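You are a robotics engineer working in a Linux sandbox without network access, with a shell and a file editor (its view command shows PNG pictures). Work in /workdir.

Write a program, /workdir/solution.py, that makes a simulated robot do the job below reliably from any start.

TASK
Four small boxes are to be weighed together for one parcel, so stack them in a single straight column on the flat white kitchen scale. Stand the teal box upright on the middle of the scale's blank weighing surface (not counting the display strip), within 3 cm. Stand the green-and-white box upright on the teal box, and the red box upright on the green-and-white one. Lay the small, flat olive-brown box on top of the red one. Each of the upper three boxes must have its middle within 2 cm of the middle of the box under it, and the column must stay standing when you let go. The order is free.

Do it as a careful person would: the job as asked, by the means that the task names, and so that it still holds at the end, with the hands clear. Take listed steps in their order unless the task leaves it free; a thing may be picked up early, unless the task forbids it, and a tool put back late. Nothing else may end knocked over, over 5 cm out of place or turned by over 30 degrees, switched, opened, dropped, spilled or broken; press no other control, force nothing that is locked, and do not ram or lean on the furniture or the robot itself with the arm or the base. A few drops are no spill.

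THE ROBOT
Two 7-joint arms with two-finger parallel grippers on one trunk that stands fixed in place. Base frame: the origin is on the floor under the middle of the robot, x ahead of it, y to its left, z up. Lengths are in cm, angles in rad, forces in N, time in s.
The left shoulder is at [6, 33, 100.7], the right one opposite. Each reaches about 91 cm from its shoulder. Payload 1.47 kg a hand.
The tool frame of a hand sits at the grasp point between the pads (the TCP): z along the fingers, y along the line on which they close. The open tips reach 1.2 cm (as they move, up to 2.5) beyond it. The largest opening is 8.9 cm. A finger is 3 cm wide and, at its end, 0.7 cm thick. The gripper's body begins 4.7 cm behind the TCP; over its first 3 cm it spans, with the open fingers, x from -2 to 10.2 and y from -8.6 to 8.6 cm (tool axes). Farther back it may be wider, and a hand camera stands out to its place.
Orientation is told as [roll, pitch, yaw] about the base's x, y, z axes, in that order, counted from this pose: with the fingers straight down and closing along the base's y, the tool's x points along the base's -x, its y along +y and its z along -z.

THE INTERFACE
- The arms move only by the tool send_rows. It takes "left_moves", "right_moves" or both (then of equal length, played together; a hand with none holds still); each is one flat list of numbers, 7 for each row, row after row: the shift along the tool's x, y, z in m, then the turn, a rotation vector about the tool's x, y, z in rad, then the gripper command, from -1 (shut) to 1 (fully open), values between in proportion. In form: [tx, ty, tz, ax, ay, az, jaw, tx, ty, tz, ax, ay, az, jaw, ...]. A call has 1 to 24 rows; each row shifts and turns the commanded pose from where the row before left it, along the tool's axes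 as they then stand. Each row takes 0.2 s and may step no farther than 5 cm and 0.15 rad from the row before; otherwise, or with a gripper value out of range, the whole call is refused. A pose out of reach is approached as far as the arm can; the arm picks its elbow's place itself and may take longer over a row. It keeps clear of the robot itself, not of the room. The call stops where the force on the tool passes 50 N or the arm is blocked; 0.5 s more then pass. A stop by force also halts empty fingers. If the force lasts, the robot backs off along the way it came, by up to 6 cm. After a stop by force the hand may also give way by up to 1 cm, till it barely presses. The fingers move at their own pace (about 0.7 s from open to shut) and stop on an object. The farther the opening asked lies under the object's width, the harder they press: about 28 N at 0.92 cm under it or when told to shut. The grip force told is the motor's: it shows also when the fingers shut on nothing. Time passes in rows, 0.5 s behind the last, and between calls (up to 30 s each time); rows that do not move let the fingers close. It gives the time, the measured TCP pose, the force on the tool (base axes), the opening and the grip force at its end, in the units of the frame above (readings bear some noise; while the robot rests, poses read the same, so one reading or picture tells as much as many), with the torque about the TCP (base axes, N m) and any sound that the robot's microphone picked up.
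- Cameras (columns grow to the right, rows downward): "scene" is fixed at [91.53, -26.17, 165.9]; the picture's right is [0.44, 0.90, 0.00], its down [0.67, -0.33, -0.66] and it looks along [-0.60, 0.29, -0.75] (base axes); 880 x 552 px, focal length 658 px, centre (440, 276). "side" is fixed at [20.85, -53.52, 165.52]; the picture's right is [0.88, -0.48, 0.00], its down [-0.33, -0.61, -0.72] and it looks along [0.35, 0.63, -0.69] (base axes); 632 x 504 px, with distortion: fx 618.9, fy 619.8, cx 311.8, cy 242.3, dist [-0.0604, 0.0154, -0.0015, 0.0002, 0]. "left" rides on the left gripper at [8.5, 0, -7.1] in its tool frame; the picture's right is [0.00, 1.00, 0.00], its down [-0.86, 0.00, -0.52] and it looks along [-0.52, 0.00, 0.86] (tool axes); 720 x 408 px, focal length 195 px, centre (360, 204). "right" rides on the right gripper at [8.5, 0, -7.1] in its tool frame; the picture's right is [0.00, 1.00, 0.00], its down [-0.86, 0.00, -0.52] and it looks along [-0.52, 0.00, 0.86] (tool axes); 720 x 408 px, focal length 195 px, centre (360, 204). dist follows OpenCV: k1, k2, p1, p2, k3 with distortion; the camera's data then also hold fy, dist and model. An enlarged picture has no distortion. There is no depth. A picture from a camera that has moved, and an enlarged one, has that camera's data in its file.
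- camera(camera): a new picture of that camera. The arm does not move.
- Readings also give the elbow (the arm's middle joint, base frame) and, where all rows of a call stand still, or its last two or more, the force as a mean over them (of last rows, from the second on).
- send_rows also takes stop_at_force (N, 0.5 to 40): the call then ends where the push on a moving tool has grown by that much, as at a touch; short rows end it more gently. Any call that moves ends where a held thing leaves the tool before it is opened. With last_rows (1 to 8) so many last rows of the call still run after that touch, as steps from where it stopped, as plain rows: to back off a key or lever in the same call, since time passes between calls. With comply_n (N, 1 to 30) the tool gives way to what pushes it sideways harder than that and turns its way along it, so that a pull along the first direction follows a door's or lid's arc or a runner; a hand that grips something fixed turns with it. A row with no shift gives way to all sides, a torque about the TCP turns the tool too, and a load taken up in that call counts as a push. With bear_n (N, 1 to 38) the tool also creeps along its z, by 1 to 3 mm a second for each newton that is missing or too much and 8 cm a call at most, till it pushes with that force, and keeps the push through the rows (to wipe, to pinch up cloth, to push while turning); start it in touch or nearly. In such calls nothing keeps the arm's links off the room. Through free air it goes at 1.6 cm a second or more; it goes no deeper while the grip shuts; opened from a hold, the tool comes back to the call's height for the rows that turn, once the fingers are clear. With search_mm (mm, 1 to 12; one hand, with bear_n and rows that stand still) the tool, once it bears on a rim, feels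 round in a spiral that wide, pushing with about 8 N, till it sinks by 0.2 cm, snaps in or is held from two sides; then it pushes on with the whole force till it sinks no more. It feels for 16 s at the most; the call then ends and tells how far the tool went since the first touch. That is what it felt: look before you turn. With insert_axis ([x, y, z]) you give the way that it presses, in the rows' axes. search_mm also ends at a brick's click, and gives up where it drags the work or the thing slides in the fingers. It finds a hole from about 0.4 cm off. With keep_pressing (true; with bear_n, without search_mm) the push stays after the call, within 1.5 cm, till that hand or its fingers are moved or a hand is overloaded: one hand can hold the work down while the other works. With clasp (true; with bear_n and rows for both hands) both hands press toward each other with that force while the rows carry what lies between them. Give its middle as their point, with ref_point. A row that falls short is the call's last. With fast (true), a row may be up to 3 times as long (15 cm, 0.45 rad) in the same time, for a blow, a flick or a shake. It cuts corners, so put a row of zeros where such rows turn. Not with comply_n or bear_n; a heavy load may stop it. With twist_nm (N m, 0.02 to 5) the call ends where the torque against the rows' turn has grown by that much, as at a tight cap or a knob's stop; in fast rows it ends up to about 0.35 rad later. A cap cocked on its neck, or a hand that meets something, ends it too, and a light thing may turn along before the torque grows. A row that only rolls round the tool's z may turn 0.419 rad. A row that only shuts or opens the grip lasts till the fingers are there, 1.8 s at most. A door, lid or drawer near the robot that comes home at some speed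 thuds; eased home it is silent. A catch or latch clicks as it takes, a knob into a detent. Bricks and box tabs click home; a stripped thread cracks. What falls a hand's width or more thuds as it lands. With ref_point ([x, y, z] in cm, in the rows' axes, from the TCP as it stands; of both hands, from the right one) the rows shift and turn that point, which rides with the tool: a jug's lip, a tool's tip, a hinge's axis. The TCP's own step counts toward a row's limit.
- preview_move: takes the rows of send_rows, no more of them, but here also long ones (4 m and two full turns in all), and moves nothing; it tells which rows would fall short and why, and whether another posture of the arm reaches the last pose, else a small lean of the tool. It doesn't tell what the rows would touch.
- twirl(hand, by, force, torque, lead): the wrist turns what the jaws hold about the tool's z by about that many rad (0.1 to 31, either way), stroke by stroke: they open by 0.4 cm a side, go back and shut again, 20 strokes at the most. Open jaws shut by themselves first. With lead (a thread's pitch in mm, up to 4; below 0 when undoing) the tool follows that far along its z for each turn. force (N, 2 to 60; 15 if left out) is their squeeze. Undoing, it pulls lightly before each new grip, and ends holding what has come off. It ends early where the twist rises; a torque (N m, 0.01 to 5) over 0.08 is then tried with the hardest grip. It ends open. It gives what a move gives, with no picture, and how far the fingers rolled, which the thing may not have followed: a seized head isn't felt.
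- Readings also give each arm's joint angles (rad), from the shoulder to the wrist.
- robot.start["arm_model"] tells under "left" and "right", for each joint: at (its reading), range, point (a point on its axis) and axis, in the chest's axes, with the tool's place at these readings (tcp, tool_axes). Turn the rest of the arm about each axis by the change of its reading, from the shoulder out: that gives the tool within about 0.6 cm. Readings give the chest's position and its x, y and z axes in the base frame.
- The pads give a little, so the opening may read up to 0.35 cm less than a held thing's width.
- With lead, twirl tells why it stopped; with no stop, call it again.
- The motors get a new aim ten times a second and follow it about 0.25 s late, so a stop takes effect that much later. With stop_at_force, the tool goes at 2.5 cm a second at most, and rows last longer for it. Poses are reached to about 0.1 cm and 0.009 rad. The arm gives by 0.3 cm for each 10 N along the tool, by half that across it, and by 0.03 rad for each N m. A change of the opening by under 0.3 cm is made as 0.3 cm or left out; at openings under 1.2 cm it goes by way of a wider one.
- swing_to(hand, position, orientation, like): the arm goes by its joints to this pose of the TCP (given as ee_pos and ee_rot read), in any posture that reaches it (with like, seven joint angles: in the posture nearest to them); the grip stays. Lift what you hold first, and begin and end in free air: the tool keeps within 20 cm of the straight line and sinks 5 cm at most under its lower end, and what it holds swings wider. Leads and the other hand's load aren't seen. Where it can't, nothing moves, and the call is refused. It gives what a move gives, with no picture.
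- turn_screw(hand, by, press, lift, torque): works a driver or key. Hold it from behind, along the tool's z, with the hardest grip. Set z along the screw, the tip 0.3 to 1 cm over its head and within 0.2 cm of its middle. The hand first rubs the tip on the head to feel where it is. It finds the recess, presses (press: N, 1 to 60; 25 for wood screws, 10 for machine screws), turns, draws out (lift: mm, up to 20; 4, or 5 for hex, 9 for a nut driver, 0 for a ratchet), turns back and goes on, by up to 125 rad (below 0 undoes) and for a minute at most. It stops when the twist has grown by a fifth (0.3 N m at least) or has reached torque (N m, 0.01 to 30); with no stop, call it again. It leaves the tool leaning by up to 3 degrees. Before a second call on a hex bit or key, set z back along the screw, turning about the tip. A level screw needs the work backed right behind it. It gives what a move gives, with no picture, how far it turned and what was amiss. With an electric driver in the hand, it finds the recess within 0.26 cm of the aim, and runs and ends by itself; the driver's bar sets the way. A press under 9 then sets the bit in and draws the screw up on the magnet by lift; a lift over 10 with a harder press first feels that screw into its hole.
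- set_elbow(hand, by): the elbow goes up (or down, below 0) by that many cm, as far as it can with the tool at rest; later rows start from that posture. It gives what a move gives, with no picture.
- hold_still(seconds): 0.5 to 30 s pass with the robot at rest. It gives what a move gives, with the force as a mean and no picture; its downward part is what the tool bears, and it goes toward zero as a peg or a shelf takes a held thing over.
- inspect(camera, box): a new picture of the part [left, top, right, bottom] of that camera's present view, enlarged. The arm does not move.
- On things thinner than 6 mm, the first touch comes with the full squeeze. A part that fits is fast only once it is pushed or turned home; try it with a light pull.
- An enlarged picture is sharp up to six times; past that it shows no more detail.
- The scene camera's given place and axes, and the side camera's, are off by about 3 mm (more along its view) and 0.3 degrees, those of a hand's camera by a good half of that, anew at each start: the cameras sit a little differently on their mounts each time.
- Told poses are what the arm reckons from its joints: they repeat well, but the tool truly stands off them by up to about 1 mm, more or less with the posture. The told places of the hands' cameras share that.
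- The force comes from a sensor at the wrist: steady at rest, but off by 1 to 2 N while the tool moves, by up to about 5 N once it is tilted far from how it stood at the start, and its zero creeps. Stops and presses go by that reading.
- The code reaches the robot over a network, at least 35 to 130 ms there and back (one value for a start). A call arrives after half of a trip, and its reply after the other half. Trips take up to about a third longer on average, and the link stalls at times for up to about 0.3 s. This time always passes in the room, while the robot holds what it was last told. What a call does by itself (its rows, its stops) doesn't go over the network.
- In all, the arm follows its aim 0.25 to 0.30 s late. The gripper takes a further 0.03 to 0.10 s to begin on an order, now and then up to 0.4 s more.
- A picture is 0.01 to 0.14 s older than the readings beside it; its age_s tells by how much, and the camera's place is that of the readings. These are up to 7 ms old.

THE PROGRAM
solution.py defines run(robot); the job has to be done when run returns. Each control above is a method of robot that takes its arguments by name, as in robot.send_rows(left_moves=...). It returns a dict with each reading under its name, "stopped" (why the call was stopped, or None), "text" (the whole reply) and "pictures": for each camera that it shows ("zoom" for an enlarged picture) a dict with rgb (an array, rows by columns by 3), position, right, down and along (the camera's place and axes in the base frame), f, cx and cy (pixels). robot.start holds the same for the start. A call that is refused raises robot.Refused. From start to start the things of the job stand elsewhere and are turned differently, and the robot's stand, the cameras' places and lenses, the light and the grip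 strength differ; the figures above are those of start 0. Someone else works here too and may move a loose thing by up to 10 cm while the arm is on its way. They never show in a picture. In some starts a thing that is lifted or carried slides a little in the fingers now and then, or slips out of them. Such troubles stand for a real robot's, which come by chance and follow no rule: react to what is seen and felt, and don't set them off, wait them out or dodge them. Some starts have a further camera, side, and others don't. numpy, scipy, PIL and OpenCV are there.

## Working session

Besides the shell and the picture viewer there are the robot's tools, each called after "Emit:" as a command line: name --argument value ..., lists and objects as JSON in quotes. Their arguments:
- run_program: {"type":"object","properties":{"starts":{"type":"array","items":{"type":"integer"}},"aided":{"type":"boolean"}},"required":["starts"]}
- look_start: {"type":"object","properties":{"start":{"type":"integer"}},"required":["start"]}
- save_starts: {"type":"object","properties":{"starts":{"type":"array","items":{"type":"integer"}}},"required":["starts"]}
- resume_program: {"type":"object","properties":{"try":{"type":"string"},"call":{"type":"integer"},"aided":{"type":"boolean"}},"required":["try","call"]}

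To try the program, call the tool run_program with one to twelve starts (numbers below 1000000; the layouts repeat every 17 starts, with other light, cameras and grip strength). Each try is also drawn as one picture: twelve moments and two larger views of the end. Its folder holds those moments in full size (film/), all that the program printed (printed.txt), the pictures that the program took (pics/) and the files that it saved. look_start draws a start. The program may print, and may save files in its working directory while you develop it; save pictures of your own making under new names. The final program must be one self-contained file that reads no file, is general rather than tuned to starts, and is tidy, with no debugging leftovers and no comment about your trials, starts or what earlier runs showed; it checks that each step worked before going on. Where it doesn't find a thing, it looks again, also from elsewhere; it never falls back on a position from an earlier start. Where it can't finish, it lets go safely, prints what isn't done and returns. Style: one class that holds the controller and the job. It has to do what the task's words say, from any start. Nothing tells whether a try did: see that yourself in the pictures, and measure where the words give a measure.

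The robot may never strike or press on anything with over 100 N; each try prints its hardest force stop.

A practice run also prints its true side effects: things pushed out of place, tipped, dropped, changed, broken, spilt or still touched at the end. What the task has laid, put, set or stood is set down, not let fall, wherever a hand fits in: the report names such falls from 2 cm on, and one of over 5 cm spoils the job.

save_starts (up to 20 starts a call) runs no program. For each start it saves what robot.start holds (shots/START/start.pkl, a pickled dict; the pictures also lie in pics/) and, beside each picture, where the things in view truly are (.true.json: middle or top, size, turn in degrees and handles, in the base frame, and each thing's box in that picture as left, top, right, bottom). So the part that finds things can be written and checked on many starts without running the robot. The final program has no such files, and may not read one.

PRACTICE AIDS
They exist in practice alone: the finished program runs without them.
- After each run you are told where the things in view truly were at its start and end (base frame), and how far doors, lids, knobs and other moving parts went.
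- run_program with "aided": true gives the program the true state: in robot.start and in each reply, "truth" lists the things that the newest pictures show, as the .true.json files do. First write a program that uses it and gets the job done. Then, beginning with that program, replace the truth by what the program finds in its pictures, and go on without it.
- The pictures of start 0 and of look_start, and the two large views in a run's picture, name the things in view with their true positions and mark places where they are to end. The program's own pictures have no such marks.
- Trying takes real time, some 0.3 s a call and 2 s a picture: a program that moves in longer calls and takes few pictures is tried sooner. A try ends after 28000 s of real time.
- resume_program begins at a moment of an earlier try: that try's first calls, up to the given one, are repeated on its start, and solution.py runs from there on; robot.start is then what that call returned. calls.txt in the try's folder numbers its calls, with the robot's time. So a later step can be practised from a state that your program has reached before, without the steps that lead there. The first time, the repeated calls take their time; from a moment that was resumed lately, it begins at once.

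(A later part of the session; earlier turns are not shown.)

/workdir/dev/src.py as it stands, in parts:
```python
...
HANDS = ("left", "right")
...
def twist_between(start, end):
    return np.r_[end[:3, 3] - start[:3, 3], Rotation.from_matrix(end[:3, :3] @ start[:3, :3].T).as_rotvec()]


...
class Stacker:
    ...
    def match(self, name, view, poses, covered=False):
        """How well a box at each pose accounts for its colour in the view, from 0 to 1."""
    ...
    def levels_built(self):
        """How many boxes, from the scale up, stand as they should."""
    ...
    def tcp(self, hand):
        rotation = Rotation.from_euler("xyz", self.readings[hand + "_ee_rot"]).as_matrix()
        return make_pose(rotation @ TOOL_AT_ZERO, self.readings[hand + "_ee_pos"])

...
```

```bash
cd /workdir && sed -n 800,1123p dev/src.py
```

```text
        for pickup in pickups:
            for goal, extra in goals:
                cost, opening = self.visit(pickup.hand, pickup.name, goal, pickup.grip, boxes)
                if np.isfinite(cost):
                    found.append(Record(**{**vars(pickup), "cost": pickup.cost + cost + extra},
                                        goal=goal, release=opening, stacking=stacking))
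        return sorted(found, key=lambda move: move.cost)

    def stacking_moves(self, name, boxes, goal, pickups=None):
        if boxes[name][2, 2] < 0.7:
            return []
        if pickups is None:
            pickups = self.pickups(name, boxes, (0, 12, 24, 32, 40, -12))
        return self.transfers(pickups, [(goal, 0), (goal @ make_pose(turn(Z, np.pi), 0), 0)], boxes, True)

    def choose_column_yaw(self):
        """Turn the column so that all the boxes can be brought to it with the least strain."""
        yaws = np.arctan2(self.scale[1, 0], self.scale[0, 0]) + np.radians(np.arange(0, 180, 15))
        costs = np.where(np.arange(len(yaws)) % 6, 0.5, 0.0)
        for level, name in enumerate(ORDER):
            waiting = {other: self.boxes[other] for other in ORDER[level:]}
            pickups = self.pickups(name, waiting, (0, 12, 24, 32, 40))
            for k, yaw in enumerate(yaws):
                column, top = {}, self.scale[:3, 3]
                for other in ORDER[:level + 1]:
                    column[other] = make_pose(turn(Z, yaw), top + SIZE[other][2] / 2 * Z)
                    top = top + SIZE[other][2] * Z
                moves = self.stacking_moves(name, {**column, **waiting}, column[name], pickups)
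                costs[k] += min([move.cost for move in moves] + [10])
        self.column_yaw = yaws[costs.argmin()]

    @staticmethod
    def tips_needed(name, pose):
        """How many quarter turns in the fingers it takes to get a box upright."""
        up = up_axis(pose)
        if up[2]:
            return 0 if up[2] > 0 else 2
        return 1 if up[0] or SIZE[name][0] <= WIDEST_GRIP else 2

    def free_spots(self, name):
        """Bare places on the counter, with their costs: the nearer to both arms, the better."""
        hull = cv2.convexHull(np.array(self.footholds, np.float32))
        points = self.plane(self.counter + 0.5, 2.0).reshape(-1, 3)
        inside = np.array([cv2.pointPolygonTest(hull, (x, y), True) for x, y, _ in points.tolist()])
        room = np.minimum(self.clutter_distance(points), self.room(points[:, None], 0, self.blocks(name)))
        reach = np.max([np.linalg.norm(points[:, :2] - arm.shoulder[:2], axis=1) for arm in self.arms.values()], 0)
        costs = (0.4 * np.maximum(10 - room, 0) + 0.15 * np.maximum(reach - 58, 0) + 0.2 * np.maximum(-inside, 0)
                 + 0.02 * np.linalg.norm(points[:, :2] - self.boxes[name][:2, 3], axis=1))
        costs[(room < 5.5) | (inside < -8)] = np.inf
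        spots = []
        while len(spots) < 4 and np.isfinite(costs.min()):
            spots.append((points[costs.argmin(), :2], costs.min()))
            costs[np.linalg.norm(points[:, :2] - spots[-1][0], axis=1) < 5] = np.inf
        return spots

    def counter_poses(self, name, rotation, spots):
        poses = []
        for (spot, cost), yaw in itertools.product(spots, np.radians(np.arange(0, 360, 30))):
            pose = make_pose(turn(Z, yaw) @ rotation, [*spot, 0])
            poses.append((shifted(pose, (self.counter + half_height(name, pose)) * Z), cost + 0.1 * abs(wrap(yaw))))
        return poses

    def counter_moves(self, name, tipping):
        """Moves that put a box on a free spot, either as it is or a quarter turn nearer to upright."""
        spots, level, moves = self.free_spots(name), levelled(self.boxes[name]), []
        leans = (45, 55, -45, -35) if tipping else (0, 12, 24, 32, 40, -12)
        for pickup in self.pickups(name, self.boxes, leans, tipping):
            tip = make_pose(turn(pickup.grip.axis, -np.sign(pickup.grip.lean) * np.pi / 2 * tipping), 0)
            if self.tips_needed(name, level @ tip) <= self.tips_needed(name, level) - tipping and len(moves) < 60:
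                goals = self.counter_poses(name, (level @ tip)[:3, :3], spots)
                moves += self.transfers([pickup], goals, self.boxes, False)
        return sorted(moves, key=lambda move: move.cost)

    def onward_cost(self, move):
        """What it will cost to go on with a box from where a move leaves it."""
        boxes = {**self.boxes, move.name: move.goal}
        if self.tips_needed(move.name, move.goal):
            needed = self.tips_needed(move.name, move.goal)
            ways = [p for p in self.pickups(move.name, boxes, (45, 55, -45, -35), True) if needed > self.tips_needed(
                move.name, move.goal @ make_pose(turn(p.grip.axis, -np.sign(p.grip.lean) * np.pi / 2), 0))]
        else:
            ways = self.stacking_moves(move.name, boxes, self.place_in_column(move.name))
        return min([way.cost for way in ways] + [20])

    def next_moves(self):
        """What may be done next, the best first."""
        name = ORDER[self.levels_built()]
        goal = self.place_in_column(name)
        obstacles = self.resting_on(name) + self.in_the_way(name, goal, 1.0)
        if obstacles:
            return self.counter_moves(max(obstacles, key=lambda other: self.boxes[other][2, 3]), False)
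        moves = self.stacking_moves(name, self.boxes, goal)
        if moves:
            return moves
        for tipping in (True, False) if self.tips_needed(name, self.boxes[name]) else (False,):
            moves = self.counter_moves(name, tipping)[:24]
            if moves:
                return sorted(moves, key=lambda move: move.cost + self.onward_cost(move))
        crowding = self.in_the_way(name, self.boxes[name], 6.0) + self.in_the_way(name, goal, 6.0)
        return [move for other in crowding if other not in ORDER[:self.levels_built()]
                for move in self.counter_moves(other, False)[:4]]

    def rehearse(self, move):
        """Whether the robot itself finds every part of a move in reach."""
        hand, load = move.hand, Record(name=move.name, pose=np.linalg.inv(move.grip.pose))
        take, leave = self.boxes[move.name] @ move.grip.pose, move.goal @ move.grip.pose
        blocks = self.blocks(move.name)
        hover = self.above(hand, take, move.opening)
        lifted, arrived = (self.above(hand, tool, move.grip.width, load, blocks) for tool in (take, leave))
        clear = self.above(hand, leave, move.release, None, blocks + [(move.goal, SIZE[move.name] / 2)])
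        there = self.route(hand, self.aim[hand], hover, move.opening, None)[0]
        across = self.route(hand, lifted, arrived, move.grip.width, None)[0]

        def thinned(path):
            return [path[k] for k in np.unique(np.linspace(0, len(path) - 1, 9).round().astype(int))]

        return self.reachable(hand, thinned(there) + [take, lifted] + thinned(across) + [leave, clear])

    def choose_move(self):
        for move in self.next_moves()[:12]:
            self.park(self.other(move.hand))
            if self.rehearse(move):
                return move
        raise RuntimeError(f"no way found to bring the {ORDER[self.levels_built()]} box to its place")

    # ------------------------------------------------------------------ taking and setting down

    def holding(self):
        hand = self.load.hand
        return (self.readings[hand + "_gripper_width"] > self.load.width - SQUEEZE + 0.2
                and self.readings[hand + "_grasp_force"] > 2.0)

    def withdraw(self, hand):
        self.follow(hand, [self.above(hand, self.aim[hand])], 2.5)

    def take(self, move):
        """Go over the box, make sure of it from near, and grip it."""
        hand, name = move.hand, move.name
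        planned = self.boxes[name]
        self.set_jaws(hand, move.opening)
        hover = self.above(hand, shifted(planned @ move.grip.pose, 7 * Z))
        if np.isinf(self.strain(hand, hover[None])[0]):
            hover = self.above(hand, planned @ move.grip.pose)
        if not self.travel(hand, hover):
            return False
        built = self.levels_built()
        views = self.look([hand])
        if name in self.unseen or self.levels_built() != built or differ(planned, self.boxes[name], 1.8, 0.25):
            print(f"The {name} box is not as it was last seen; planning again.")
            return False
        self.gauge_counter(name, views, 1.0)
        if np.isinf(self.visit(hand, name, self.boxes[name], move.grip, self.boxes)[0]):
            return False
        tool = self.boxes[name] @ move.grip.pose
        self.follow(hand, [self.above(hand, tool)], 2.0)
        if not self.follow(hand, [tool], 0.5, force=4.0) and self.aim[hand][2, 3] > tool[2, 3] + 0.6:
            print(f"The fingers met something on the way down to the {name} box.")
            tips = apply(self.aim[hand], self.hand_spheres(move.opening)[:4, :3])
            self.snags += [(make_pose(np.eye(3), tip - 0.6 * Z), np.full(3, 0.1)) for tip in tips]
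            self.withdraw(hand)
            return False
        expected = np.linalg.inv(self.aim[hand]) @ self.boxes[name]
        seen = self.held_pose(self.photograph(hand), hand, name, expected)
        if seen is None or differ(seen, expected, 1.5, 0.3):
            print(f"The {name} box is not between the fingers.")
            self.withdraw(hand)
            return False
        self.set_jaws(hand, move.grip.width - SQUEEZE)
        self.load = Record(hand=hand, name=name, pose=np.linalg.inv(move.grip.pose), width=move.grip.width)
        if not self.holding() or self.readings[hand + "_gripper_width"] > move.grip.width + 0.4:
            print(f"The grip on the {name} box did not take.")
            self.load = None
            self.set_jaws(hand, move.opening)
            self.withdraw(hand)
            self.unsettled.add(name)
            return False
        self.load.pose = np.linalg.inv(self.tcp(hand)) @ self.boxes[name]
        self.load.pose = self.squared(self.load.pose)
        self.snags = []
        return True

    @staticmethod
    def squared(pose):
        """A box's pose in the tool's axes once the pads have centred it and turned it square."""
        across = pose[:3, np.abs(pose[1, :3]).argmax()]
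        across = across * np.sign(across[1])
        return nudged(pose, np.r_[0, -pose[1, 3], 0, unit(np.cross(across, Y)) * np.arccos(min(across[1], 1))])

    def check_load(self, view):
        """See whether the held box has slid in the fingers, and allow for it."""
        load = self.load
        seen = self.held_pose(view, load.hand, load.name, load.pose)
        if seen is None or not differ(seen, load.pose, 0.45, 0.045):
            return False
        print(f"The {load.name} box has slid in the fingers; allowing for it.")
        load.pose = seen
        return True

    def destination(self, move):
        """The tool's pose that sets the held box down where the move wants it."""
        goal = move.goal
        if move.stacking:
            goal = self.place_in_column(move.name)
            if goal[:3, 0] @ move.goal[:3, 0] < 0:
                goal = goal @ make_pose(turn(Z, np.pi), 0)
        return goal @ np.linalg.inv(self.load.pose)

    def touch_down(self, hand, tool):
        """Lower the held box till it bears; the height of the touch over the expected one."""
        if self.follow(hand, [shifted(tool, 0.9 * Z)], 0.4, force=3.0):
            if self.follow(hand, [shifted(tool, -1.2 * Z)], 0.1, force=2.5):
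                return None
        return self.aim[hand][2, 3] - tool[2, 3]

    def deliver(self, move):
        """Carry the held box to its place and set it down. False if it is still held or lost."""
        hand, name = move.hand, move.name
        if not self.follow(hand, [self.above(hand, self.aim[hand], load=self.load)], 2.0) and not self.holding():
            return False
        for _ in range(6):
            tool = self.destination(move)
            arrived = self.travel(hand, self.above(hand, tool, load=self.load))
            if not self.holding():
                return False
            if not arrived:
                continue
            self.check_load(self.look([hand])[0])
            if move.stacking and self.levels_built() < ORDER.index(name):
                print("The column has changed.")
                return False
            if differ(self.destination(move), tool, 1.5, 0.2):
                continue
            tool = self.destination(move)
            self.follow(hand, [self.above(hand, tool, load=self.load)], 1.0)
            early = self.touch_down(hand, tool)
            if not self.holding():
                return False
            self.check_load(self.photograph(hand))
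            error = twist_between(self.tcp(hand), self.destination(move))
            if (early is not None and np.hypot(*error[:2]) < 0.7 and abs(error[2]) < 0.8
                    and np.linalg.norm(error[3:]) < 0.06):
                self.release(move.release)
                return True
            print(f"The {name} box does not sit right; lifting it to try again.")
            self.follow(hand, [self.above(hand, self.aim[hand], load=self.load)], 1.5)
        return False

    def release(self, opening):
        hand, name = self.load.hand, self.load.name
        pose = levelled(self.tcp(hand) @ self.load.pose)
        drops = self.supports(name, pose[:3, 3]) + half_height(name, pose) - pose[2, 3]
        self.boxes[name] = shifted(pose, drops[np.abs(drops).argmin()] * Z)
        self.load = None
        self.set_jaws(hand, opening)
        self.withdraw(hand)

    def put_aside(self):
        """Set the held box down on a free spot of the counter, else where it came from."""
        load = self.load
        grip = Record(pose=np.linalg.inv(load.pose), width=load.width)
        pickup = Record(hand=load.hand, name=load.name, grip=grip, cost=0)
        home = self.boxes[load.name]
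        goals = self.counter_poses(load.name, levelled(home)[:3, :3], self.free_spots(load.name)) + [(home, 5)]
        for move in self.transfers([pickup], goals, self.boxes, False)[:3]:
            if self.deliver(move) or not self.holding():
                return
        if self.follow(load.hand, [shifted(self.aim[load.hand], -30 * Z)], 0.4, force=3.0):
            raise RuntimeError(f"found nothing to set the {load.name} box down on")
        self.release(min(load.width + 2, FULL_OPENING))

    def recover(self):
        """After a slip: get the hand clear, and find out how everything lies now."""
        hand, name = self.load.hand, self.load.name
        print(f"The {name} box has slipped out of the fingers.")
        self.boxes[name] = self.tcp(hand) @ self.load.pose
        self.load = None
        self.set_jaws(hand, min(self.opening[hand] + 3, FULL_OPENING))
        self.follow(hand, [shifted(self.aim[hand], 3 * Z)], 2.0)
        self.readings = self.robot.hold_still(seconds=1.0)
        del self.boxes[name]
        self.unsettled.add(name)
        self.survey(self.look(HANDS), ORDER)

    # ------------------------------------------------------------------ the job

    def build(self):
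        views = [self.digest(picture) for picture in self.robot.start["pictures"].values()]
        self.take_in(views)
        self.map_clutter(self.survey(views, ORDER))
        self.footholds = [pose[:2, 3] for pose in self.boxes.values()]
        self.footholds += list(apply(self.scale, lattice([-7, 10], [-7, 7], [0]))[:, :2])
        for _ in range(MOST_MOVES):
            if self.levels_built() == len(ORDER):
                for hand in HANDS:
                    self.park(hand)
                self.survey(self.look([], self.boxes["green"][:3, 3]), ORDER)
                if self.levels_built() == len(ORDER):
                    return
            if self.levels_built() == 0:
                self.choose_column_yaw()
            move = self.choose_move()
            if self.take(move) and not self.deliver(move):
                if self.holding():
                    self.put_aside()
                if self.load:
                    self.recover()
            self.survey(self.look([move.hand]), ORDER[self.levels_built():][:1])
        raise RuntimeError("too many attempts")

    def run(self):
        try:
            self.build()
            print("Done: the four boxes stand in one column on the scale.")
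        except (RuntimeError, self.robot.Refused) as trouble:
            print("Cannot finish:", trouble)
            print("Not in place:", ", ".join(ORDER[self.levels_built():]) or "none, but not confirmed")
            if self.load and self.holding():
                self.put_aside()
            for hand in HANDS:
                self.park(hand)


def run(robot):
    Stacker(robot).run()
```

```bash
cd /workdir && cat dev/t_plan.py dev/data.py; ls dev runs; cat solution.py | head -50
```

```text
import sys,time; sys.path.insert(0,'dev')
import data
from src import *
np.set_printoptions(precision=2,suppress=True,linewidth=200)
ids=list(map(int,sys.argv[1:])) or range(17)
for i in ids:
    s,tr=data.load(i); o=Stacker(Record(start=s)); t=time.time()
    views=[o.digest(p) for p in s['pictures'].values()]
    o.take_in(views); o.map_clutter(views); t1=time.time()
    err=[np.abs(o.boxes[n][:3,3]-tr[n][:3,3]).max() for n in ORDER]
    o.choose_column_yaw(); t2=time.time()
    out=[]
    for n in ORDER:
        mv=o.stacking_moves(n,o.boxes,o.place_in_column(n))
        if mv:
            m=mv[0]; out.append(f'{n}:{m.hand[0]} {np.degrees(m.grip.lean):.0f} w{m.grip.width} o{m.opening:.1f} c{m.cost:.1f} ({len(mv)})')
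        else: out.append(f'{n}: NONE')
        o.boxes[n]=o.place_in_column(n)
    print(i,f'counter {o.counter:.2f} yaw {np.degrees(o.column_yaw):.0f}',np.array(err),o.unseen,' | '.join(out),f'{t1-t:.1f} {t2-t1:.1f} {time.time()-t2:.1f}')
import pickle, json, glob, numpy as np
from scipy.spatial.transform import Rotation as Rot
def T(p,yaw):
    M=np.eye(4); M[:3,:3]=Rot.from_euler('z',yaw,degrees=True).as_matrix(); M[:3,3]=p; return M
def load(i):
    s=pickle.load(open(f'/workdir/shots/{i}/start.pkl','rb'))
    tr={}
    for t in json.load(open(f'/workdir/shots/{i}/pics/000_scene.true.json'))['things']:
        n=t['name']
        if n=='jar lid box': tr['teal']=T(t['centre'],t['yaw'])
        if n=='toothpick box': tr['olive']=T(t['centre'],t['yaw'])
        if n=='jelly powder box': tr['red' if abs(t['yaw'])<45 else 'green']=T(t['centre'],t['yaw'])
        if n=='kitchen scale pan': tr['pan']=T(t['top'],t['yaw']-90)
    return s,tr
SIZE=dict(teal=(7.5,4,7.5),green=(8.5,3,7),red=(8.5,3,7),olive=(7.5,4.5,2.5))
dev:
colors.py
data.py
kin.py
m0.png
m1.png
m2.png
masks.py
mont.py
p_head.py
p_see.py
rect.py
src.py
t_plan.py
t_see.py

runs:
002_start0
003_start0
import numpy as np, pickle, time
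from scipy.spatial.transform import Rotation as Rot
DOWN=np.diag([-1.,1,-1])
def R_of(rpy): return Rot.from_euler('xyz',rpy).as_matrix()@DOWN
def run(robot):
    st={'r':robot.start}
    def rows(h,p,R,jaw,step=4.):
        p0=np.array(st['r'][h+'_ee_pos']);R0=R_of(st['r'][h+'_ee_rot'])
        rv=Rot.from_matrix(R0.T@R).as_rotvec()
        n=int(max(1,np.ceil(np.linalg.norm(p-p0)/step),np.ceil(np.linalg.norm(rv)/0.14)))
        out=[];Rk=R0
        for k in range(n):
            out+=list(Rk.T@(p-p0)/n/100)+list(rv/n)+[jaw]; Rk=Rk@Rot.from_rotvec(rv/n).as_matrix()
        return [float(x) for x in out]
    def show(tag,r,h='right'):
        print(tag,r['clock'],r['stopped'],*[r[h+k] for k in ('_ee_pos','_ee_rot','_contact_force','_ft_torque','_gripper_width','_grasp_force')],[k for k in r if k not in robot.start])
    def go(h,p,R,jaw=1,step=4.,**k):
        r=robot.send_rows(**{h+'_moves':rows(h,np.array(p,float),R,jaw,step)},**k); st['r']=r
        show(f'GO {p}',r); return r
    def jaw(j):
        r=robot.send_rows(right_moves=[0,0,0,0,0,0,j]); st['r']=r; show(f'JAW {j}',r)
    log=[]
    cam=robot.start['pictures']['scene']
    def snap(p):
        d=p-cam['position']; z=d@cam['along']; u=cam['cx']+cam['f']*(d@cam['right'])/z; v=cam['cy']+cam['f']*(d@cam['down'])/z
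        w=cam['f']*17/z
        r=robot.inspect(camera='scene',box=[int(u-w*1.6),int(v-w),int(u+w*1.6),int(v+w)]); log.append((st['r'],r))
    # tool z along the picture's right, x toward/away from the camera
    P=np.array([48.,0,120]); a=P-cam['position']; a/=np.linalg.norm(a)
    z=cam['right']-a*(a@cam['right']); z/=np.linalg.norm(z)
    go('left',[28,38,110],R_of([0,0,0.6]))
    go('right',[42,-12,122],R_of([0,0,-1.57]))
    x=-a; R=np.c_[x,np.cross(z,x),z]
    go('right',P,R)
    for j in (1,0.45,0.1,-0.33):
        jaw(j); snap(P-7*z); log.append((st['r'],robot.camera(camera='right')))
    y=a if (np.cross(a,z)[2]>0) else -a
    R=np.c_[np.cross(y,z),y,z]
    go('right',P,R,-0.33); snap(P-7*z)
    go('right',[48,-5,115],R_of([0,0,-1.57]),0.45)
    R=R_of([0,0,-1.5708])
    go('right',[55.4,-3.8,106],R,0.45); log.append((st['r'],robot.camera(camera='right')))
    go('right',[55.4,-3.8,97.5],R,0.45,step=1,stop_at_force=4); log.append((st['r'],robot.camera(camera='right')))
    jaw(2*3.6/8.9-1); log.append((st['r'],robot.camera(camera='right')))
    go('right',[55.4,-3.8,103],R,2*3.6/8.9-1,step=1.5); log.append((st['r'],robot.camera(camera='right')))
    show('hold',robot.hold_still(seconds=0.5))
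    go('right',[50.2,-19,103],R,2*3.6/8.9-1,step=3); log.append((st['r'],robot.camera(camera='right')))
    go('right',[50.2,-19,100.3],R,2*3.6/8.9-1,step=1)
    r=go('right',[50.2,-19,98.3],R,2*3.6/8.9-1,step=0.1,stop_at_force=2.5); print(r['text'])
    jaw(0.45)
```

```bash
cd /workdir && cat > dev/shim.py <<'EOF'


# ---------------------------------------------------------------- development shim
import pickle as _pickle, time as _time, traceback as _tb, builtins as _b
np.set_printoptions(precision=2, suppress=True, linewidth=200)
_LOG = []
def _log(*a):
    _LOG.append(" ".join(str(x) for x in a))
def print(*a):
    _log("PRINT", *a); _b.print(*a)

class _Proxy:
    def __init__(self, robot):
        self._r = robot; self.start = robot.start; self.Refused = robot.Refused; self.n = 0
        self.truth = robot.start.get("truth"); self.replies = []; self.clock = 0
    def __getattr__(self, name):
        fn = getattr(self._r, name)
        def call(**k):
            self.n += 1
            try:
                r = fn(**k)
            except self.Refused as e:
                _log(self.n, name, "REFUSED", e); raise
            if r.get("truth"): self.truth = r["truth"]
            self.clock = r.get("clock", self.clock)
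            if name == "preview_move":
                _log(self.n, name, r["text"][:260].replace("\n", " "))
            elif name in ("camera", "inspect"):
                _log(self.n, name, k, "t=%s" % r.get("clock"))
                self.replies.append((self.n, name, k, r))
            else:
                hs = [h for h in HANDS if h + "_moves" in k or k.get("hand") == h] or HANDS
                for h in hs:
                    _log(self.n, name, h, len(k.get(h + "_moves", [])) // 7, {a: b for a, b in k.items() if not a.endswith("_moves")},
                         "t=%s" % r.get("clock"), *[np.array(r[h + x]) for x in ("_ee_pos", "_ee_rot", "_contact_force", "_gripper_width", "_grasp_force")],
                         "STOP " + str(r["stopped"]) if r["stopped"] else "", r.get("sound", ""))
                    if r["stopped"] or "sound" in r["text"] or "heard" in r["text"]: _log("    TEXT", r["text"][:400].replace("\n", " | "))
            return r
        return call

def _show(p):
    return "%s up%s yaw%.0f" % (p[:3, 3], p[2, :3], np.degrees(np.arctan2(p[1, 0], p[0, 0])))

class _Dev(Stacker):
    def take_in(self, views):
        t = _time.process_time()
        super().take_in(views)
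        _log("  SEEN counter %.2f" % self.counter, "scale", None if self.scale is None else _show(self.scale), "unseen", self.unseen, "built", self.levels_built(), "cpu %.1f" % (_time.process_time() - t))
        for n, p in self.boxes.items(): _log("     ", n, _show(p))
        tr = self.robot.truth
        if tr:
            for x in (tr["things"] if isinstance(tr, dict) else tr):
                if "box" in x["name"]: _log("      TRUE", x["name"], x.get("centre"), x.get("yaw"), {k: v for k, v in x.items() if k not in ("name", "centre", "yaw", "box", "size", "box_px")})
    def choose_move(self):
        t = _time.process_time()
        m = super().choose_move()
        _log("  MOVE", m.name, m.hand, "lean %.0f w %.1f open %.1f rel %.1f cost %.1f" % (np.degrees(m.grip.lean), m.grip.width, m.opening, m.release, m.cost), "stack" if m.stacking else "counter", _show(m.goal), "cpu %.1f" % (_time.process_time() - t))
        return m
    def held_pose(self, view, hand, name, expected):
        s = super().held_pose(view, hand, name, expected)
        _log("  HELD", name, None if s is None else twist_between(expected, s), None if s is None else "%.2f" % self.match(name, view, (self.tcp(hand) @ s)[None])[0])
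        return s

def run(robot):
    proxy = _Proxy(robot)
    try:
        _Dev(proxy).run()
    except Exception:
        _log(_tb.format_exc()); _b.print(_tb.format_exc()[-900:])
    _b.print("clock", proxy.clock, "calls", proxy.n)
    open("trace.txt", "w").write("\n".join(_LOG) + "\n")
    _pickle.dump((proxy.start, proxy.replies), open("replies.pkl", "wb"))
EOF
cat > dev/mk.sh <<'EOF'
#!/bin/sh
cd /workdir
if [ "$1" = clean ]; then cp dev/src.py solution.py; else cat dev/src.py dev/shim.py > solution.py; fi
python3 -m py_compile solution.py && echo built
EOF
chmod +x dev/mk.sh; dev/mk.sh
```

```text
built
```

Emit:
run_program --starts '[1]' --aided true

```text
start 1: the program ran to its end; ended at 480 s after 559 calls; force stops 0; side effects: none; picture: runs/006_start1/film.png
truly, at the start (base frame, cm): jar lid box middle [45.2, 11.9, 95.7], turned -90.0 degrees; kitchen scale pan top [55.2, -9.0, 93.8], turned 90.0 degrees; jelly powder box middle [67.6, 11.3, 95.5], turned -90.0 degrees; jelly powder box middle [68.1, 20.1, 95.5], turned 0.0 degrees; toothpick box middle [42.8, 43.2, 93.2], turned -90.0 degrees; kitchen scale middle [57.0, -9.0, 92.9], turned 90.0 degrees; chilled dough ball middle [60.0, 42.0, 95.2], turned -90.0 degrees; kitchen scale tare button middle [65.6, -3.5, 93.9], slid to -0.0 (shut 0.0, open 0.2); pastry board middle [60.0, 48.0, 92.8], turned -88.0 degrees
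truly, at the end (base frame, cm): jar lid box middle [55.5, -9.1, 97.5], turned 135.0 degrees; kitchen scale pan top [55.2, -9.0, 93.8], turned 90.0 degrees; jelly powder box middle [67.6, 11.3, 95.5], turned -90.0 degrees; jelly powder box middle [68.1, 20.1, 95.5], turned 0.0 degrees; toothpick box middle [42.8, 43.2, 93.2], turned -90.0 degrees; teaspoon middle [50.0, 70.0, 92.3], turned -20.0 degrees; chilled dough ball middle [60.0, 55.0, 95.2], turned -90.0 degrees; pastry board middle [60.0, 48.0, 92.8], turned -88.0 degrees; chilled dough ball middle [62.0, 48.5, 95.2], turned -90.0 degrees; chilled dough ball middle [60.0, 42.0, 95.2], turned -90.0 degrees
truly, parts that move: kitchen scale tare button slides from 0 (shut) to 2 (open) mm: -0 at the start, -0 to -0 on the way, -0 at the end
al box has slid in the fingers; allowing for it.
The teal box does not sit right; lifting it to try again.
The teal box does not sit right; lifting it to try again.
The teal box does not sit right; lifting it to try again.
The teal box does not sit right; lifting it to try again.
The teal box does not sit right; lifting it to try again.
The teal box has slid in the fingers; allowing for it.
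The teal box has slid in the fingers; allowing for it.
The teal box has slid in the fingers; allowing for it.
The teal box has slid in the fingers; allowing for it.
The teal box does not sit right; lifting it to try again.
The teal box does not sit right; lifting it to try again.
The teal box has slid in the fingers; allowing for it.
The teal box does not sit right; lifting it to try again.
The teal box has slid in the fingers; allowing for it.
The teal box does not sit right; lifting it to try again.
The teal box does not sit right; lifting it to try again.
The teal box has slid in the fingers; allowing for it.
The teal box has slid in the fingers; allowing for it.
The teal box has slid in the fingers; allowing for it.
The teal box does not sit right; lifting it to try again.
The teal box has slid in the fingers; allowing for it.
The green box is not between the fingers.
The green box is not between the fingers.
The green box is not between the fingers.
The green box is not between the fingers.
The green box is not between the fingers.
The green box is not between the fingers.
The green box is not between the fingers.
The green box is not between the fingers.
The green box is not between the fingers.
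The green box is not between the fingers.
The green box is not between the fingers.
The green box is not between the fingers.
The green box is not between the fingers.
The green box is not between the fingers.
The green box is not between the fingers.
The green box is not between the fingers.
The green box is not between the fingers.
The green box is not between the fingers.
The green box is not between the fingers.
The green box is not between the fingers.
The green box is not between the fingers.
The green box is not between the fingers.
The green box is not between the fingers.
The green box is not between the fingers.
The green box is not between the fingers.
The green box is not between the fingers.
The green box is not between the fingers.
The green box is not between the fingers.
Cannot finish: too many attempts
Not in place: green, red, olive
clock 480.1 calls 559
```

```bash
cd /workdir && head -120 runs/006_start1/trace.txt | cut -c1-260; ls runs/006_start1/pics | head -40
```

```text
  SEEN counter 91.34 scale [55.33 -9.   93.14] up[0. 0. 1.] yaw1 unseen set() built 0 cpu 0.9
      teal [45.49 12.08 95.09] up[0. 0. 1.] yaw90
      green [67.8  11.44 94.84] up[0. 0. 1.] yaw90
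      red [68.2  20.32 94.84] up[0. 0. 1.] yaw-2
      olive [43.07 44.16 92.59] up[0. 0. 1.] yaw90
      TRUE jar lid box [45.2, 11.9, 95.7] -90.0 {'tilt': 0, 'foot_top_z': [92.0, 99.5]}
      TRUE jelly powder box [67.6, 11.3, 95.5] -90.0 {'tilt': 0, 'foot_top_z': [92.0, 99.0]}
      TRUE jelly powder box [68.1, 20.1, 95.5] 0.0 {'tilt': 0, 'foot_top_z': [92.0, 99.0]}
      TRUE toothpick box [42.8, 43.2, 93.2] -90.0 {'tilt': 0, 'foot_top_z': [92.0, 94.5]}
1 preview_move every row is in reach
2 send_rows left 19 {} t=8.1 [ 28.27  55.97 107.71] [-0.   -0.    1.74] [ 0.1  0.2 -0.3] 8.88 0.2  
3 preview_move every row is in reach
  MOVE teal right lean 12 w 4.0 open 6.6 rel 6.6 cost 0.6 stack [55.33 -9.   96.89] up[0. 0. 1.] yaw-29 cpu 0.7
4 send_rows right 1 {} t=9.8 [ 31.94  -2.59 123.44] [ 0.  0. -0.] [ 0.1  0.  -0.2] 6.6 0.1  
5 preview_move every row is in reach
6 send_rows right 14 {} t=13.4 [ 45.5   11.8  103.61] [ 0.    0.21 -1.57] [ 0.  -0.2 -0.1] 6.6 0.1  
7 camera {'camera': 'right'} t=None
8 camera {'camera': 'scene'} t=None
9 camera {'camera': 'side'} t=None
  SEEN counter 91.34 scale [55.33 -8.67 93.14] up[0. 0. 1.] yaw0 unseen set() built 0 cpu 0.7
      teal [44.85 11.72 95.09] up[0. 0. 1.] yaw90
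      green [67.83 11.11 94.84] up[0. 0. 1.] yaw90
      red [68.42 20.21 94.84] up[0. 0. 1.] yaw-0
      olive [41.79 44.5  92.59] up[0. 0. 1.] yaw90
      TRUE jar lid box [45.2, 11.9, 95.7] -90.0 {'tilt': 0, 'foot_top_z': [92.0, 99.5]}
      TRUE jelly powder box [67.6, 11.3, 95.5] -90.0 {'tilt': 0, 'foot_top_z': [92.0, 99.0]}
      TRUE jelly powder box [68.1, 20.1, 95.5] 0.0 {'tilt': 0, 'foot_top_z': [92.0, 99.0]}
      TRUE toothpick box [42.8, 43.2, 93.2] -90.0 {'tilt': 0, 'foot_top_z': [92.0, 94.5]}
10 send_rows right 3 {} t=15.6 [ 44.86  11.44 103.12] [ 0.    0.21 -1.57] [ 0.1  0.3 -0.2] 6.6 0.0  
11 send_rows right 13 {'stop_at_force': 4.0} t=18.8 [44.82 11.45 96.74] [ 0.    0.21 -1.57] [ 0.2 -0.2  0.1] 6.6 0.1  
12 camera {'camera': 'right'} t=None
  HELD teal [-0.11  0.   -0.51  0.   -0.01 -0.  ] 0.84
13 send_rows right 1 {} t=20.6 [44.84 11.44 96.77] [ 0.    0.21 -1.58] [-0.5 -0.4  0.4] 3.93 15.6  
14 send_rows right 6 {} t=22.4 [ 44.85  11.48 104.32] [ 0.    0.21 -1.58] [ 0.1 -0.2 -0.8] 3.93 15.4  
15 preview_move every row is in reach
16 send_rows right 17 {} t=26.6 [ 55.14  -8.44 104.27] [0.   0.21 2.64] [ 0.   0.4 -0.7] 3.93 15.1  
17 camera {'camera': 'right'} t=None
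18 camera {'camera': 'scene'} t=None
19 camera {'camera': 'side'} t=None
  SEEN counter 91.42 scale [55.33 -8.67 93.22] up[0. 0. 1.] yaw0 unseen set() built 0 cpu 0.6
      teal [44.85 11.73 95.17] up[0. 0. 1.] yaw90
      green [67.82 12.2  94.92] up[0. 0. 1.] yaw89
      red [68.35 21.22 94.92] up[0. 0. 1.] yaw-1
      olive [41.16 44.68 92.67] up[0. 0. 1.] yaw90
      TRUE jar lid box [55.5, -8.6, 103.3] 151.0 {'tilt': 0, 'foot_top_z': [99.5, 107.0]}
      TRUE jelly powder box [67.6, 11.3, 95.5] -90.0 {'tilt': 0, 'foot_top_z': [92.0, 99.0]}
      TRUE jelly powder box [68.1, 20.1, 95.5] 0.0 {'tilt': 0, 'foot_top_z': [92.0, 99.0]}
      TRUE toothpick box [42.8, 43.2, 93.2] -90.0 {'tilt': 0, 'foot_top_z': [92.0, 94.5]}
  HELD teal [ 0.52  0.   -0.32  0.    0.27 -0.  ] 0.81
PRINT The teal box has slid in the fingers; allowing for it.
20 preview_move every row is in reach
21 send_rows right 5 {} t=29.3 [ 55.    -8.37 104.06] [ 0.   -0.05  2.64] [-0.4  0.  -0.7] 3.93 16.1  
22 camera {'camera': 'right'} t=None
23 camera {'camera': 'scene'} t=None
24 camera {'camera': 'side'} t=None
  SEEN counter 91.42 scale [55.33 -8.67 93.22] up[0. 0. 1.] yaw1 unseen set() built 0 cpu 0.6
      teal [44.85 11.73 95.17] up[0. 0. 1.] yaw90
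      green [67.82 12.19 94.92] up[0. 0. 1.] yaw89
      red [68.26 21.07 94.92] up[0. 0. 1.] yaw-2
      olive [41.42 44.3  92.67] up[0. 0. 1.] yaw91
      TRUE jar lid box [55.2, -8.4, 102.9] 151.0 {'tilt': 15, 'foot_top_z': [98.3, 107.5]}
      TRUE jelly powder box [67.6, 11.3, 95.5] -90.0 {'tilt': 0, 'foot_top_z': [92.0, 99.0]}
      TRUE jelly powder box [68.1, 20.1, 95.5] 0.0 {'tilt': 0, 'foot_top_z': [92.0, 99.0]}
      TRUE toothpick box [42.8, 43.2, 93.2] -90.0 {'tilt': 0, 'foot_top_z': [92.0, 94.5]}
  HELD teal [ 0.52  0.    0.1  -0.    0.19  0.  ] 0.77
PRINT The teal box has slid in the fingers; allowing for it.
25 send_rows right 4 {} t=31.8 [ 54.8   -8.31 104.3 ] [ 0.   -0.24  2.64] [-0.2  0.  -0.6] 3.93 15.8  
26 send_rows right 13 {'stop_at_force': 3.0} t=35.1 [54.87 -8.36 99.91] [-0.   -0.24  2.64] [-0.2  0.   0.4] 3.93 15.8 STOP stopped in row 13 (right hand): the force on the tool changed by as much as was asked; the commanded pose now lies on the row's line, as
    TEXT clock: 35.1 | left_ee_pos: [28.26, 55.96, 107.67] | left_ee_rot: [-0.001, -0.001, 1.738] | left_contact_force: [-0.1, 0.2, 0.1] | left_ft_torque: [-0.03, -0.01, -0.01] | left_gripper_width: 8.88 | left_grasp_force: 0.1 | left_joint angles: [0.323, -0.
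27 camera {'camera': 'right'} t=None
  HELD teal [-0.04  0.   -0.05  0.    0.04  0.  ] 0.78
PRINT The teal box does not sit right; lifting it to try again.
28 send_rows right 5 {} t=36.8 [ 54.79  -8.33 104.22] [ 0.   -0.24  2.64] [-0.1  0.  -0.6] 3.93 15.7  
29 preview_move every row is in reach
30 send_rows right 2 {} t=37.8 [ 54.73  -8.31 104.31] [ 0.   -0.24  2.64] [ 0.1 -0.2 -0.7] 3.93 15.4  
31 camera {'camera': 'right'} t=None
32 camera {'camera': 'scene'} t=None
33 camera {'camera': 'side'} t=None
  SEEN counter 91.42 scale [55.33 -8.67 93.22] up[0. 0. 1.] yaw1 unseen set() built 0 cpu 0.7
      teal [44.85 11.73 95.17] up[0. 0. 1.] yaw90
      green [67.87 12.34 94.92] up[0. 0. 1.] yaw89
      red [68.27 20.95 94.92] up[0. 0. 1.] yaw-2
      olive [41.75 44.47 92.67] up[0. 0. 1.] yaw91
      TRUE jar lid box [54.7, -8.3, 103.2] 151.0 {'tilt': 26, 'foot_top_z': [98.2, 108.2]}
      TRUE jelly powder box [67.6, 11.3, 95.5] -90.0 {'tilt': 0, 'foot_top_z': [92.0, 99.0]}
      TRUE jelly powder box [68.1, 20.1, 95.5] 0.0 {'tilt': 0, 'foot_top_z': [92.0, 99.0]}
      TRUE toothpick box [42.8, 43.2, 93.2] -90.0 {'tilt': 0, 'foot_top_z': [92.0, 94.5]}
  HELD teal [-0.04 -0.   -0.07  0.    0.02  0.  ] 0.77
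34 send_rows right 2 {} t=39.8 [ 54.74  -8.31 104.27] [ 0.   -0.24  2.64] [-0.2  0.1 -0.6] 3.93 15.4  
35 send_rows right 13 {'stop_at_force': 3.0} t=43.1 [54.77 -8.32 99.9 ] [ 0.   -0.24  2.64] [-0.1  0.   0.3] 3.93 15.3 STOP stopped in row 13 (right hand): the force on the tool changed by as much as was asked; the commanded pose now lies on the row's line, as
    TEXT clock: 43.1 | left_ee_pos: [28.26, 55.96, 107.67] | left_ee_rot: [-0.001, -0.001, 1.738] | left_contact_force: [-0.1, 0.2, -0.2] | left_ft_torque: [-0.04, -0.01, 0.0] | left_gripper_width: 8.88 | left_grasp_force: 0.1 | left_joint angles: [0.323, -0.8
36 camera {'camera': 'right'} t=None
  HELD teal [-0.03  0.   -0.1   0.    0.04  0.  ] 0.77
PRINT The teal box does not sit right; lifting it to try again.
37 send_rows right 5 {} t=44.8 [ 54.74  -8.31 104.22] [ 0.01 -0.24  2.63] [-0.5 -0.2 -0.8] 3.93 15.5  
38 preview_move every row is in reach
39 send_rows right 2 {} t=45.8 [ 54.74  -8.31 104.24] [ 0.01 -0.24  2.63] [ 0.   0.1 -1. ] 3.93 15.6  
40 camera {'camera': 'right'} t=None
41 camera {'camera': 'scene'} t=None
42 camera {'camera': 'side'} t=None
  SEEN counter 91.42 scale [55.33 -8.67 93.22] up[0. 0. 1.] yaw1 unseen set() built 0 cpu 0.6
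      teal [44.85 11.73 95.17] up[0. 0. 1.] yaw90
      green [67.86 12.34 94.92] up[0. 0. 1.] yaw89
      red [68.24 20.95 94.92] up[0. 0. 1.] yaw-2
      olive [41.98 45.09 92.67] up[0. 0. 1.] yaw90
      TRUE jar lid box [54.7, -8.3, 103.1] 151.0 {'tilt': 26, 'foot_top_z': [98.1, 108.2]}
      TRUE jelly powder box [67.6, 11.3, 95.5] -90.0 {'tilt': 0, 'foot_top_z': [92.0, 99.0]}
      TRUE jelly powder box [68.1, 20.1, 95.5] 0.0 {'tilt': 0, 'foot_top_z': [92.0, 99.0]}
      TRUE toothpick box [42.8, 43.2, 93.2] -90.0 {'tilt': 0, 'foot_top_z': [92.0, 94.5]}
  HELD teal [ 0.   -0.   -0.02  0.    0.02 -0.  ] 0.77
43 send_rows right 2 {} t=47.7 [ 54.74  -8.31 104.23] [ 0.01 -0.24  2.63] [ 0.   0.  -0.8] 3.93 15.7  
44 send_rows right 13 {'stop_at_force': 3.0} t=51.0 [54.77 -8.39 99.88] [ 0.   -0.23  2.63] [0.2 0.  0. ] 3.93 15.5 STOP stopped in row 13 (right hand): the force on the tool changed by as much as was asked; the commanded pose now lies on the row's line, as fa
    TEXT clock: 51.0 | left_ee_pos: [28.26, 55.96, 107.67] | left_ee_rot: [-0.001, -0.001, 1.738] | left_contact_force: [0.1, -0.2, -0.1] | left_ft_torque: [0.03, 0.01, 0.0] | left_gripper_width: 8.88 | left_grasp_force: 0.1 | left_joint angles: [0.323, -0.834
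45 camera {'camera': 'right'} t=None
  HELD teal [ 0.   -0.   -0.07 -0.    0.03  0.  ] 0.78
PRINT The teal box does not sit right; lifting it to try again.
46 send_rows right 5 {} t=52.7 [ 54.86  -8.42 104.35] [ 0.   -0.24  2.63] [-0.2  0.2 -0.7] 3.93 15.6  
47 preview_move every row is in reach
48 send_rows right 2 {} t=53.7 [ 54.89  -8.32 104.28] [ 0.   -0.25  2.63] [-0.3  0.  -1. ] 3.93 15.3  
49 camera {'camera': 'right'} t=None
000_left.json
000_left.png
000_right.json
000_right.png
000_scene.json
000_scene.png
000_side.json
000_side.png
009_right.json
009_right.png
010_scene.json
010_scene.png
011_side.json
011_side.png
015_right.json
015_right.png
021_right.json
021_right.png
022_scene.json
022_scene.png
023_side.json
023_side.png
026_right.json
026_right.png
027_scene.json
027_scene.png
028_side.json
028_side.png
032_right.json
032_right.png
036_right.json
036_right.png
037_scene.json
037_scene.png
038_side.json
038_side.png
042_right.json
042_right.png
046_right.json
046_right.png
```

View /workdir/runs/006_start1/film.png

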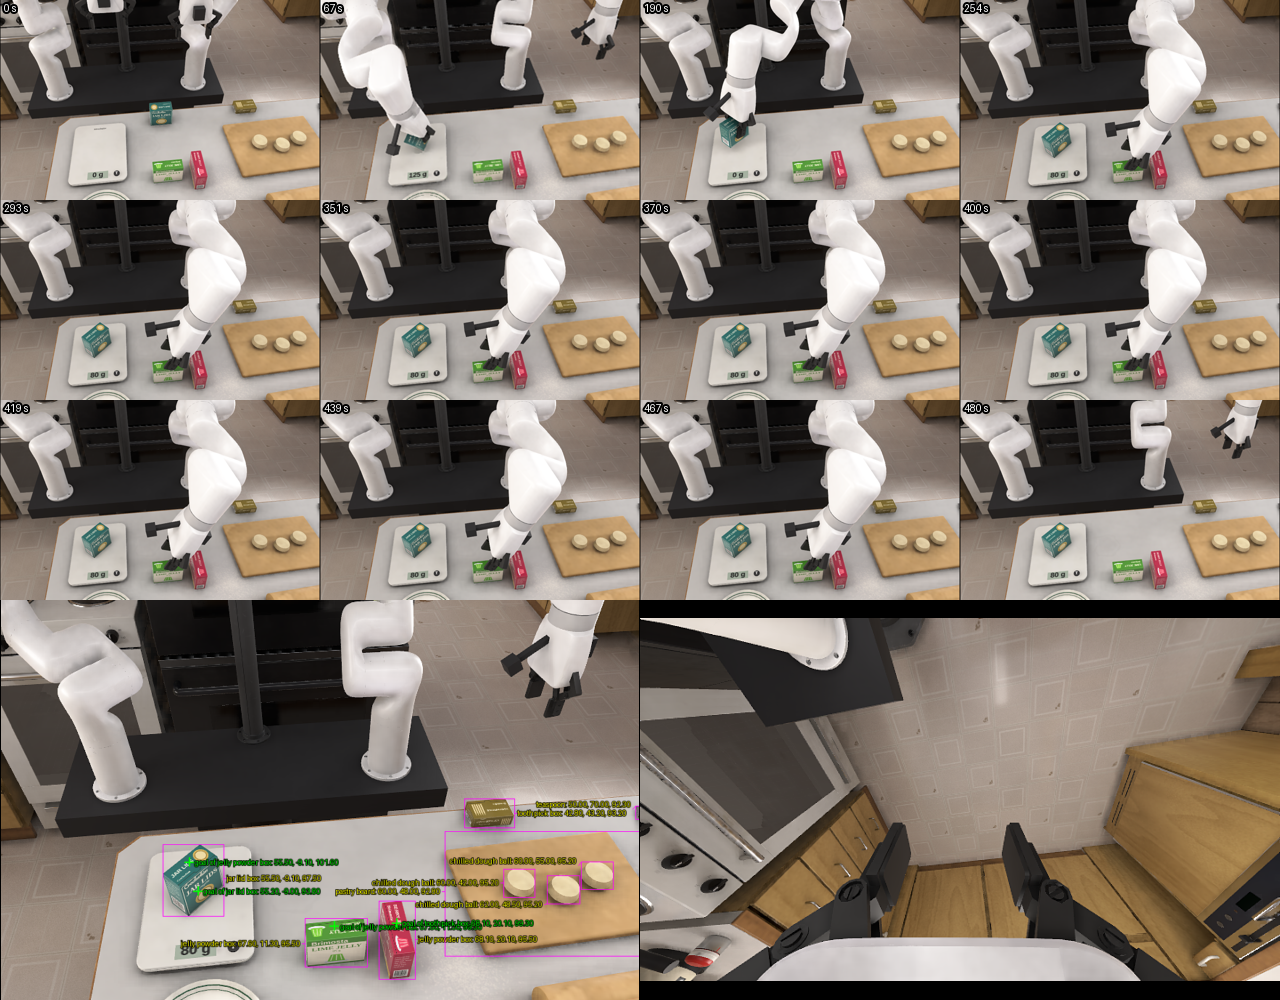

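```bash
cd /workdir && grep -n "green box is not" -B22 runs/006_start1/trace.txt | head -60 | cut -c1-220; ls runs/006_start1/pics | grep left.png | head; python3 - <<'EOF'
import cv2,glob
d='runs/006_start1/pics/'
l=sorted(glob.glob(d+'*_left.png'))
ims=[cv2.imread(d+n) for n in ('009_right.png','015_right.png','021_right.png','026_right.png')]+[cv2.imread(l[1]),cv2.imread(l[2])]
import numpy as np
cv2.imwrite('dev/m0.png',np.vstack([np.hstack(ims[i:i+2]) for i in (0,2,4)]))
EOF
```

```text
460-      TRUE toothpick box [42.8, 43.2, 93.2] -90.0 {'tilt': 0, 'foot_top_z': [92.0, 94.5]}
461-193 preview_move every row is in reach
462-  MOVE green left lean 24 w 3.0 open 5.6 rel 5.6 cost 0.9 stack [ 55.31  -8.72 104.21] up[-0.  0.  1.] yaw135 cpu 0.4
463-194 send_rows left 1 {} t=202.6 [ 55.1   -8.47 105.14] [0.01 0.27 2.36] [-0.1 -0.3  0.2] 5.54 0.1  
464-195 preview_move every row is in reach
465-196 send_rows left 9 {} t=205.2 [ 67.7   12.79 103.43] [-0.01  0.42  1.56] [-0.2 -0.2  0.1] 5.54 0.0  
466-197 camera {'camera': 'left'} t=None
467-198 camera {'camera': 'scene'} t=None
468-199 camera {'camera': 'side'} t=None
469-  SEEN counter 91.41 scale [55.33 -8.67 93.21] up[0. 0. 1.] yaw0 unseen set() built 1 cpu 0.7
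470-      teal [55.12 -9.7  96.96] up[ 0. -0.  1.] yaw-47
471-      green [67.43 11.45 94.91] up[0. 0. 1.] yaw90
472-      red [68.06 20.48 94.91] up[0. 0. 1.] yaw-2
473-      olive [41.95 44.33 92.66] up[0. 0. 1.] yaw90
474-      TRUE jar lid box [55.5, -9.1, 97.5] 135.0 {'tilt': 0, 'foot_top_z': [93.8, 101.3]}
475-      TRUE jelly powder box [67.6, 11.3, 95.5] -90.0 {'tilt': 0, 'foot_top_z': [92.0, 99.0]}
476-      TRUE jelly powder box [68.1, 20.1, 95.5] 0.0 {'tilt': 0, 'foot_top_z': [92.0, 99.0]}
477-      TRUE toothpick box [42.8, 43.2, 93.2] -90.0 {'tilt': 0, 'foot_top_z': [92.0, 94.5]}
478-200 send_rows left 3 {} t=207.4 [ 67.37  12.15 103.08] [-0.    0.42  1.57] [-0.4  0.4  0.4] 5.54 0.0  
479-201 send_rows left 14 {'stop_at_force': 4.0} t=210.8 [67.37 12.16 96.46] [-0.    0.42  1.57] [-0.2 -0.2  0.3] 5.54 0.1  
480-202 camera {'camera': 'left'} t=None
481-  HELD green [ 5.6   0.   -3.57 -0.    0.75 -0.  ] 1.00
482:PRINT The green box is not between the fingers.
--
494-      TRUE jelly powder box [68.1, 20.1, 95.5] 0.0 {'tilt': 0, 'foot_top_z': [92.0, 99.0]}
495-      TRUE toothpick box [42.8, 43.2, 93.2] -90.0 {'tilt': 0, 'foot_top_z': [92.0, 94.5]}
496-207 preview_move every row is in reach
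497-  MOVE green left lean 24 w 3.0 open 5.6 rel 5.6 cost 0.9 stack [ 55.12  -9.7  104.28] up[-0.  0.  1.] yaw133 cpu 0.2
498-208 preview_move every row is in reach
499-209 send_rows left 2 {} t=214.8 [ 67.38  12.13 103.47] [-0.    0.42  1.57] [-0.1  0.1  0.3] 5.54 0.0  
500-210 camera {'camera': 'left'} t=None
501-211 camera {'camera': 'scene'} t=None
502-212 camera {'camera': 'side'} t=None
503-  SEEN counter 91.48 scale [55.33 -8.67 93.28] up[0. 0. 1.] yaw0 unseen set() built 1 cpu 0.8
504-      teal [55.12 -9.7  97.03] up[ 0. -0.  1.] yaw-47
505-      green [67.46 11.45 94.98] up[0. 0. 1.] yaw90
506-      red [68.02 20.47 94.98] up[0. 0. 1.] yaw-1
507-      olive [41.84 44.5  92.73] up[0. 0. 1.] yaw91
508-      TRUE jar lid box [55.5, -9.1, 97.5] 135.0 {'tilt': 0, 'foot_top_z': [93.8, 101.3]}
509-      TRUE jelly powder box [67.6, 11.3, 95.5] -90.0 {'tilt': 0, 'foot_top_z': [92.0, 99.0]}
510-      TRUE jelly powder box [68.1, 20.1, 95.5] 0.0 {'tilt': 0, 'foot_top_z': [92.0, 99.0]}
511-      TRUE toothpick box [42.8, 43.2, 93.2] -90.0 {'tilt': 0, 'foot_top_z': [92.0, 94.5]}
512-213 send_rows left 3 {} t=217.1 [ 67.39  12.12 103.14] [-0.    0.42  1.57] [-0.2 -0.3  0. ] 5.54 0.0  
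513-214 send_rows left 14 {'stop_at_force': 4.0} t=220.5 [67.37 12.16 96.5 ] [-0.    0.42  1.57] [-0.4  0.   0.3] 5.54 0.0  
514-215 camera {'camera': 'left'} t=None
515-  HELD green [ 5.8   0.   -3.76 -0.    0.79 -0.  ] 1.00
516:PRINT The green box is not between the fingers.
--
528-      TRUE jelly powder box [68.1, 20.1, 95.5] 0.0 {'tilt': 0, 'foot_top_z': [92.0, 99.0]}
529-      TRUE toothpick box [42.8, 43.2, 93.2] -90.0 {'tilt': 0, 'foot_top_z': [92.0, 94.5]}
530-220 preview_move every row is in reach
531-  MOVE green left lean 24 w 3.0 open 5.6 rel 5.6 cost 0.9 stack [ 55.12  -9.7  104.32] up[-0.  0.  1.] yaw133 cpu 0.2
532-221 preview_move every row is in reach
533-222 send_rows left 2 {} t=224.5 [ 67.37  12.12 103.55] [-0.    0.42  1.57] [-0.4 -0.1  0. ] 5.54 0.1  
534-223 camera {'camera': 'left'} t=None
535-224 camera {'camera': 'scene'} t=None
536-225 camera {'camera': 'side'} t=None
537-  SEEN counter 91.52 scale [55.33 -8.67 93.32] up[0. 0. 1.] yaw0 unseen set() built 1 cpu 0.8
538-      teal [55.12 -9.7  97.07] up[ 0. -0.  1.] yaw-47
539-      green [67.47 11.43 95.02] up[0. 0. 1.] yaw90
000_left.png
179_left.png
184_left.png
190_left.png
196_left.png
201_left.png
207_left.png
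210_left.png
217_left.png
222_left.png
```

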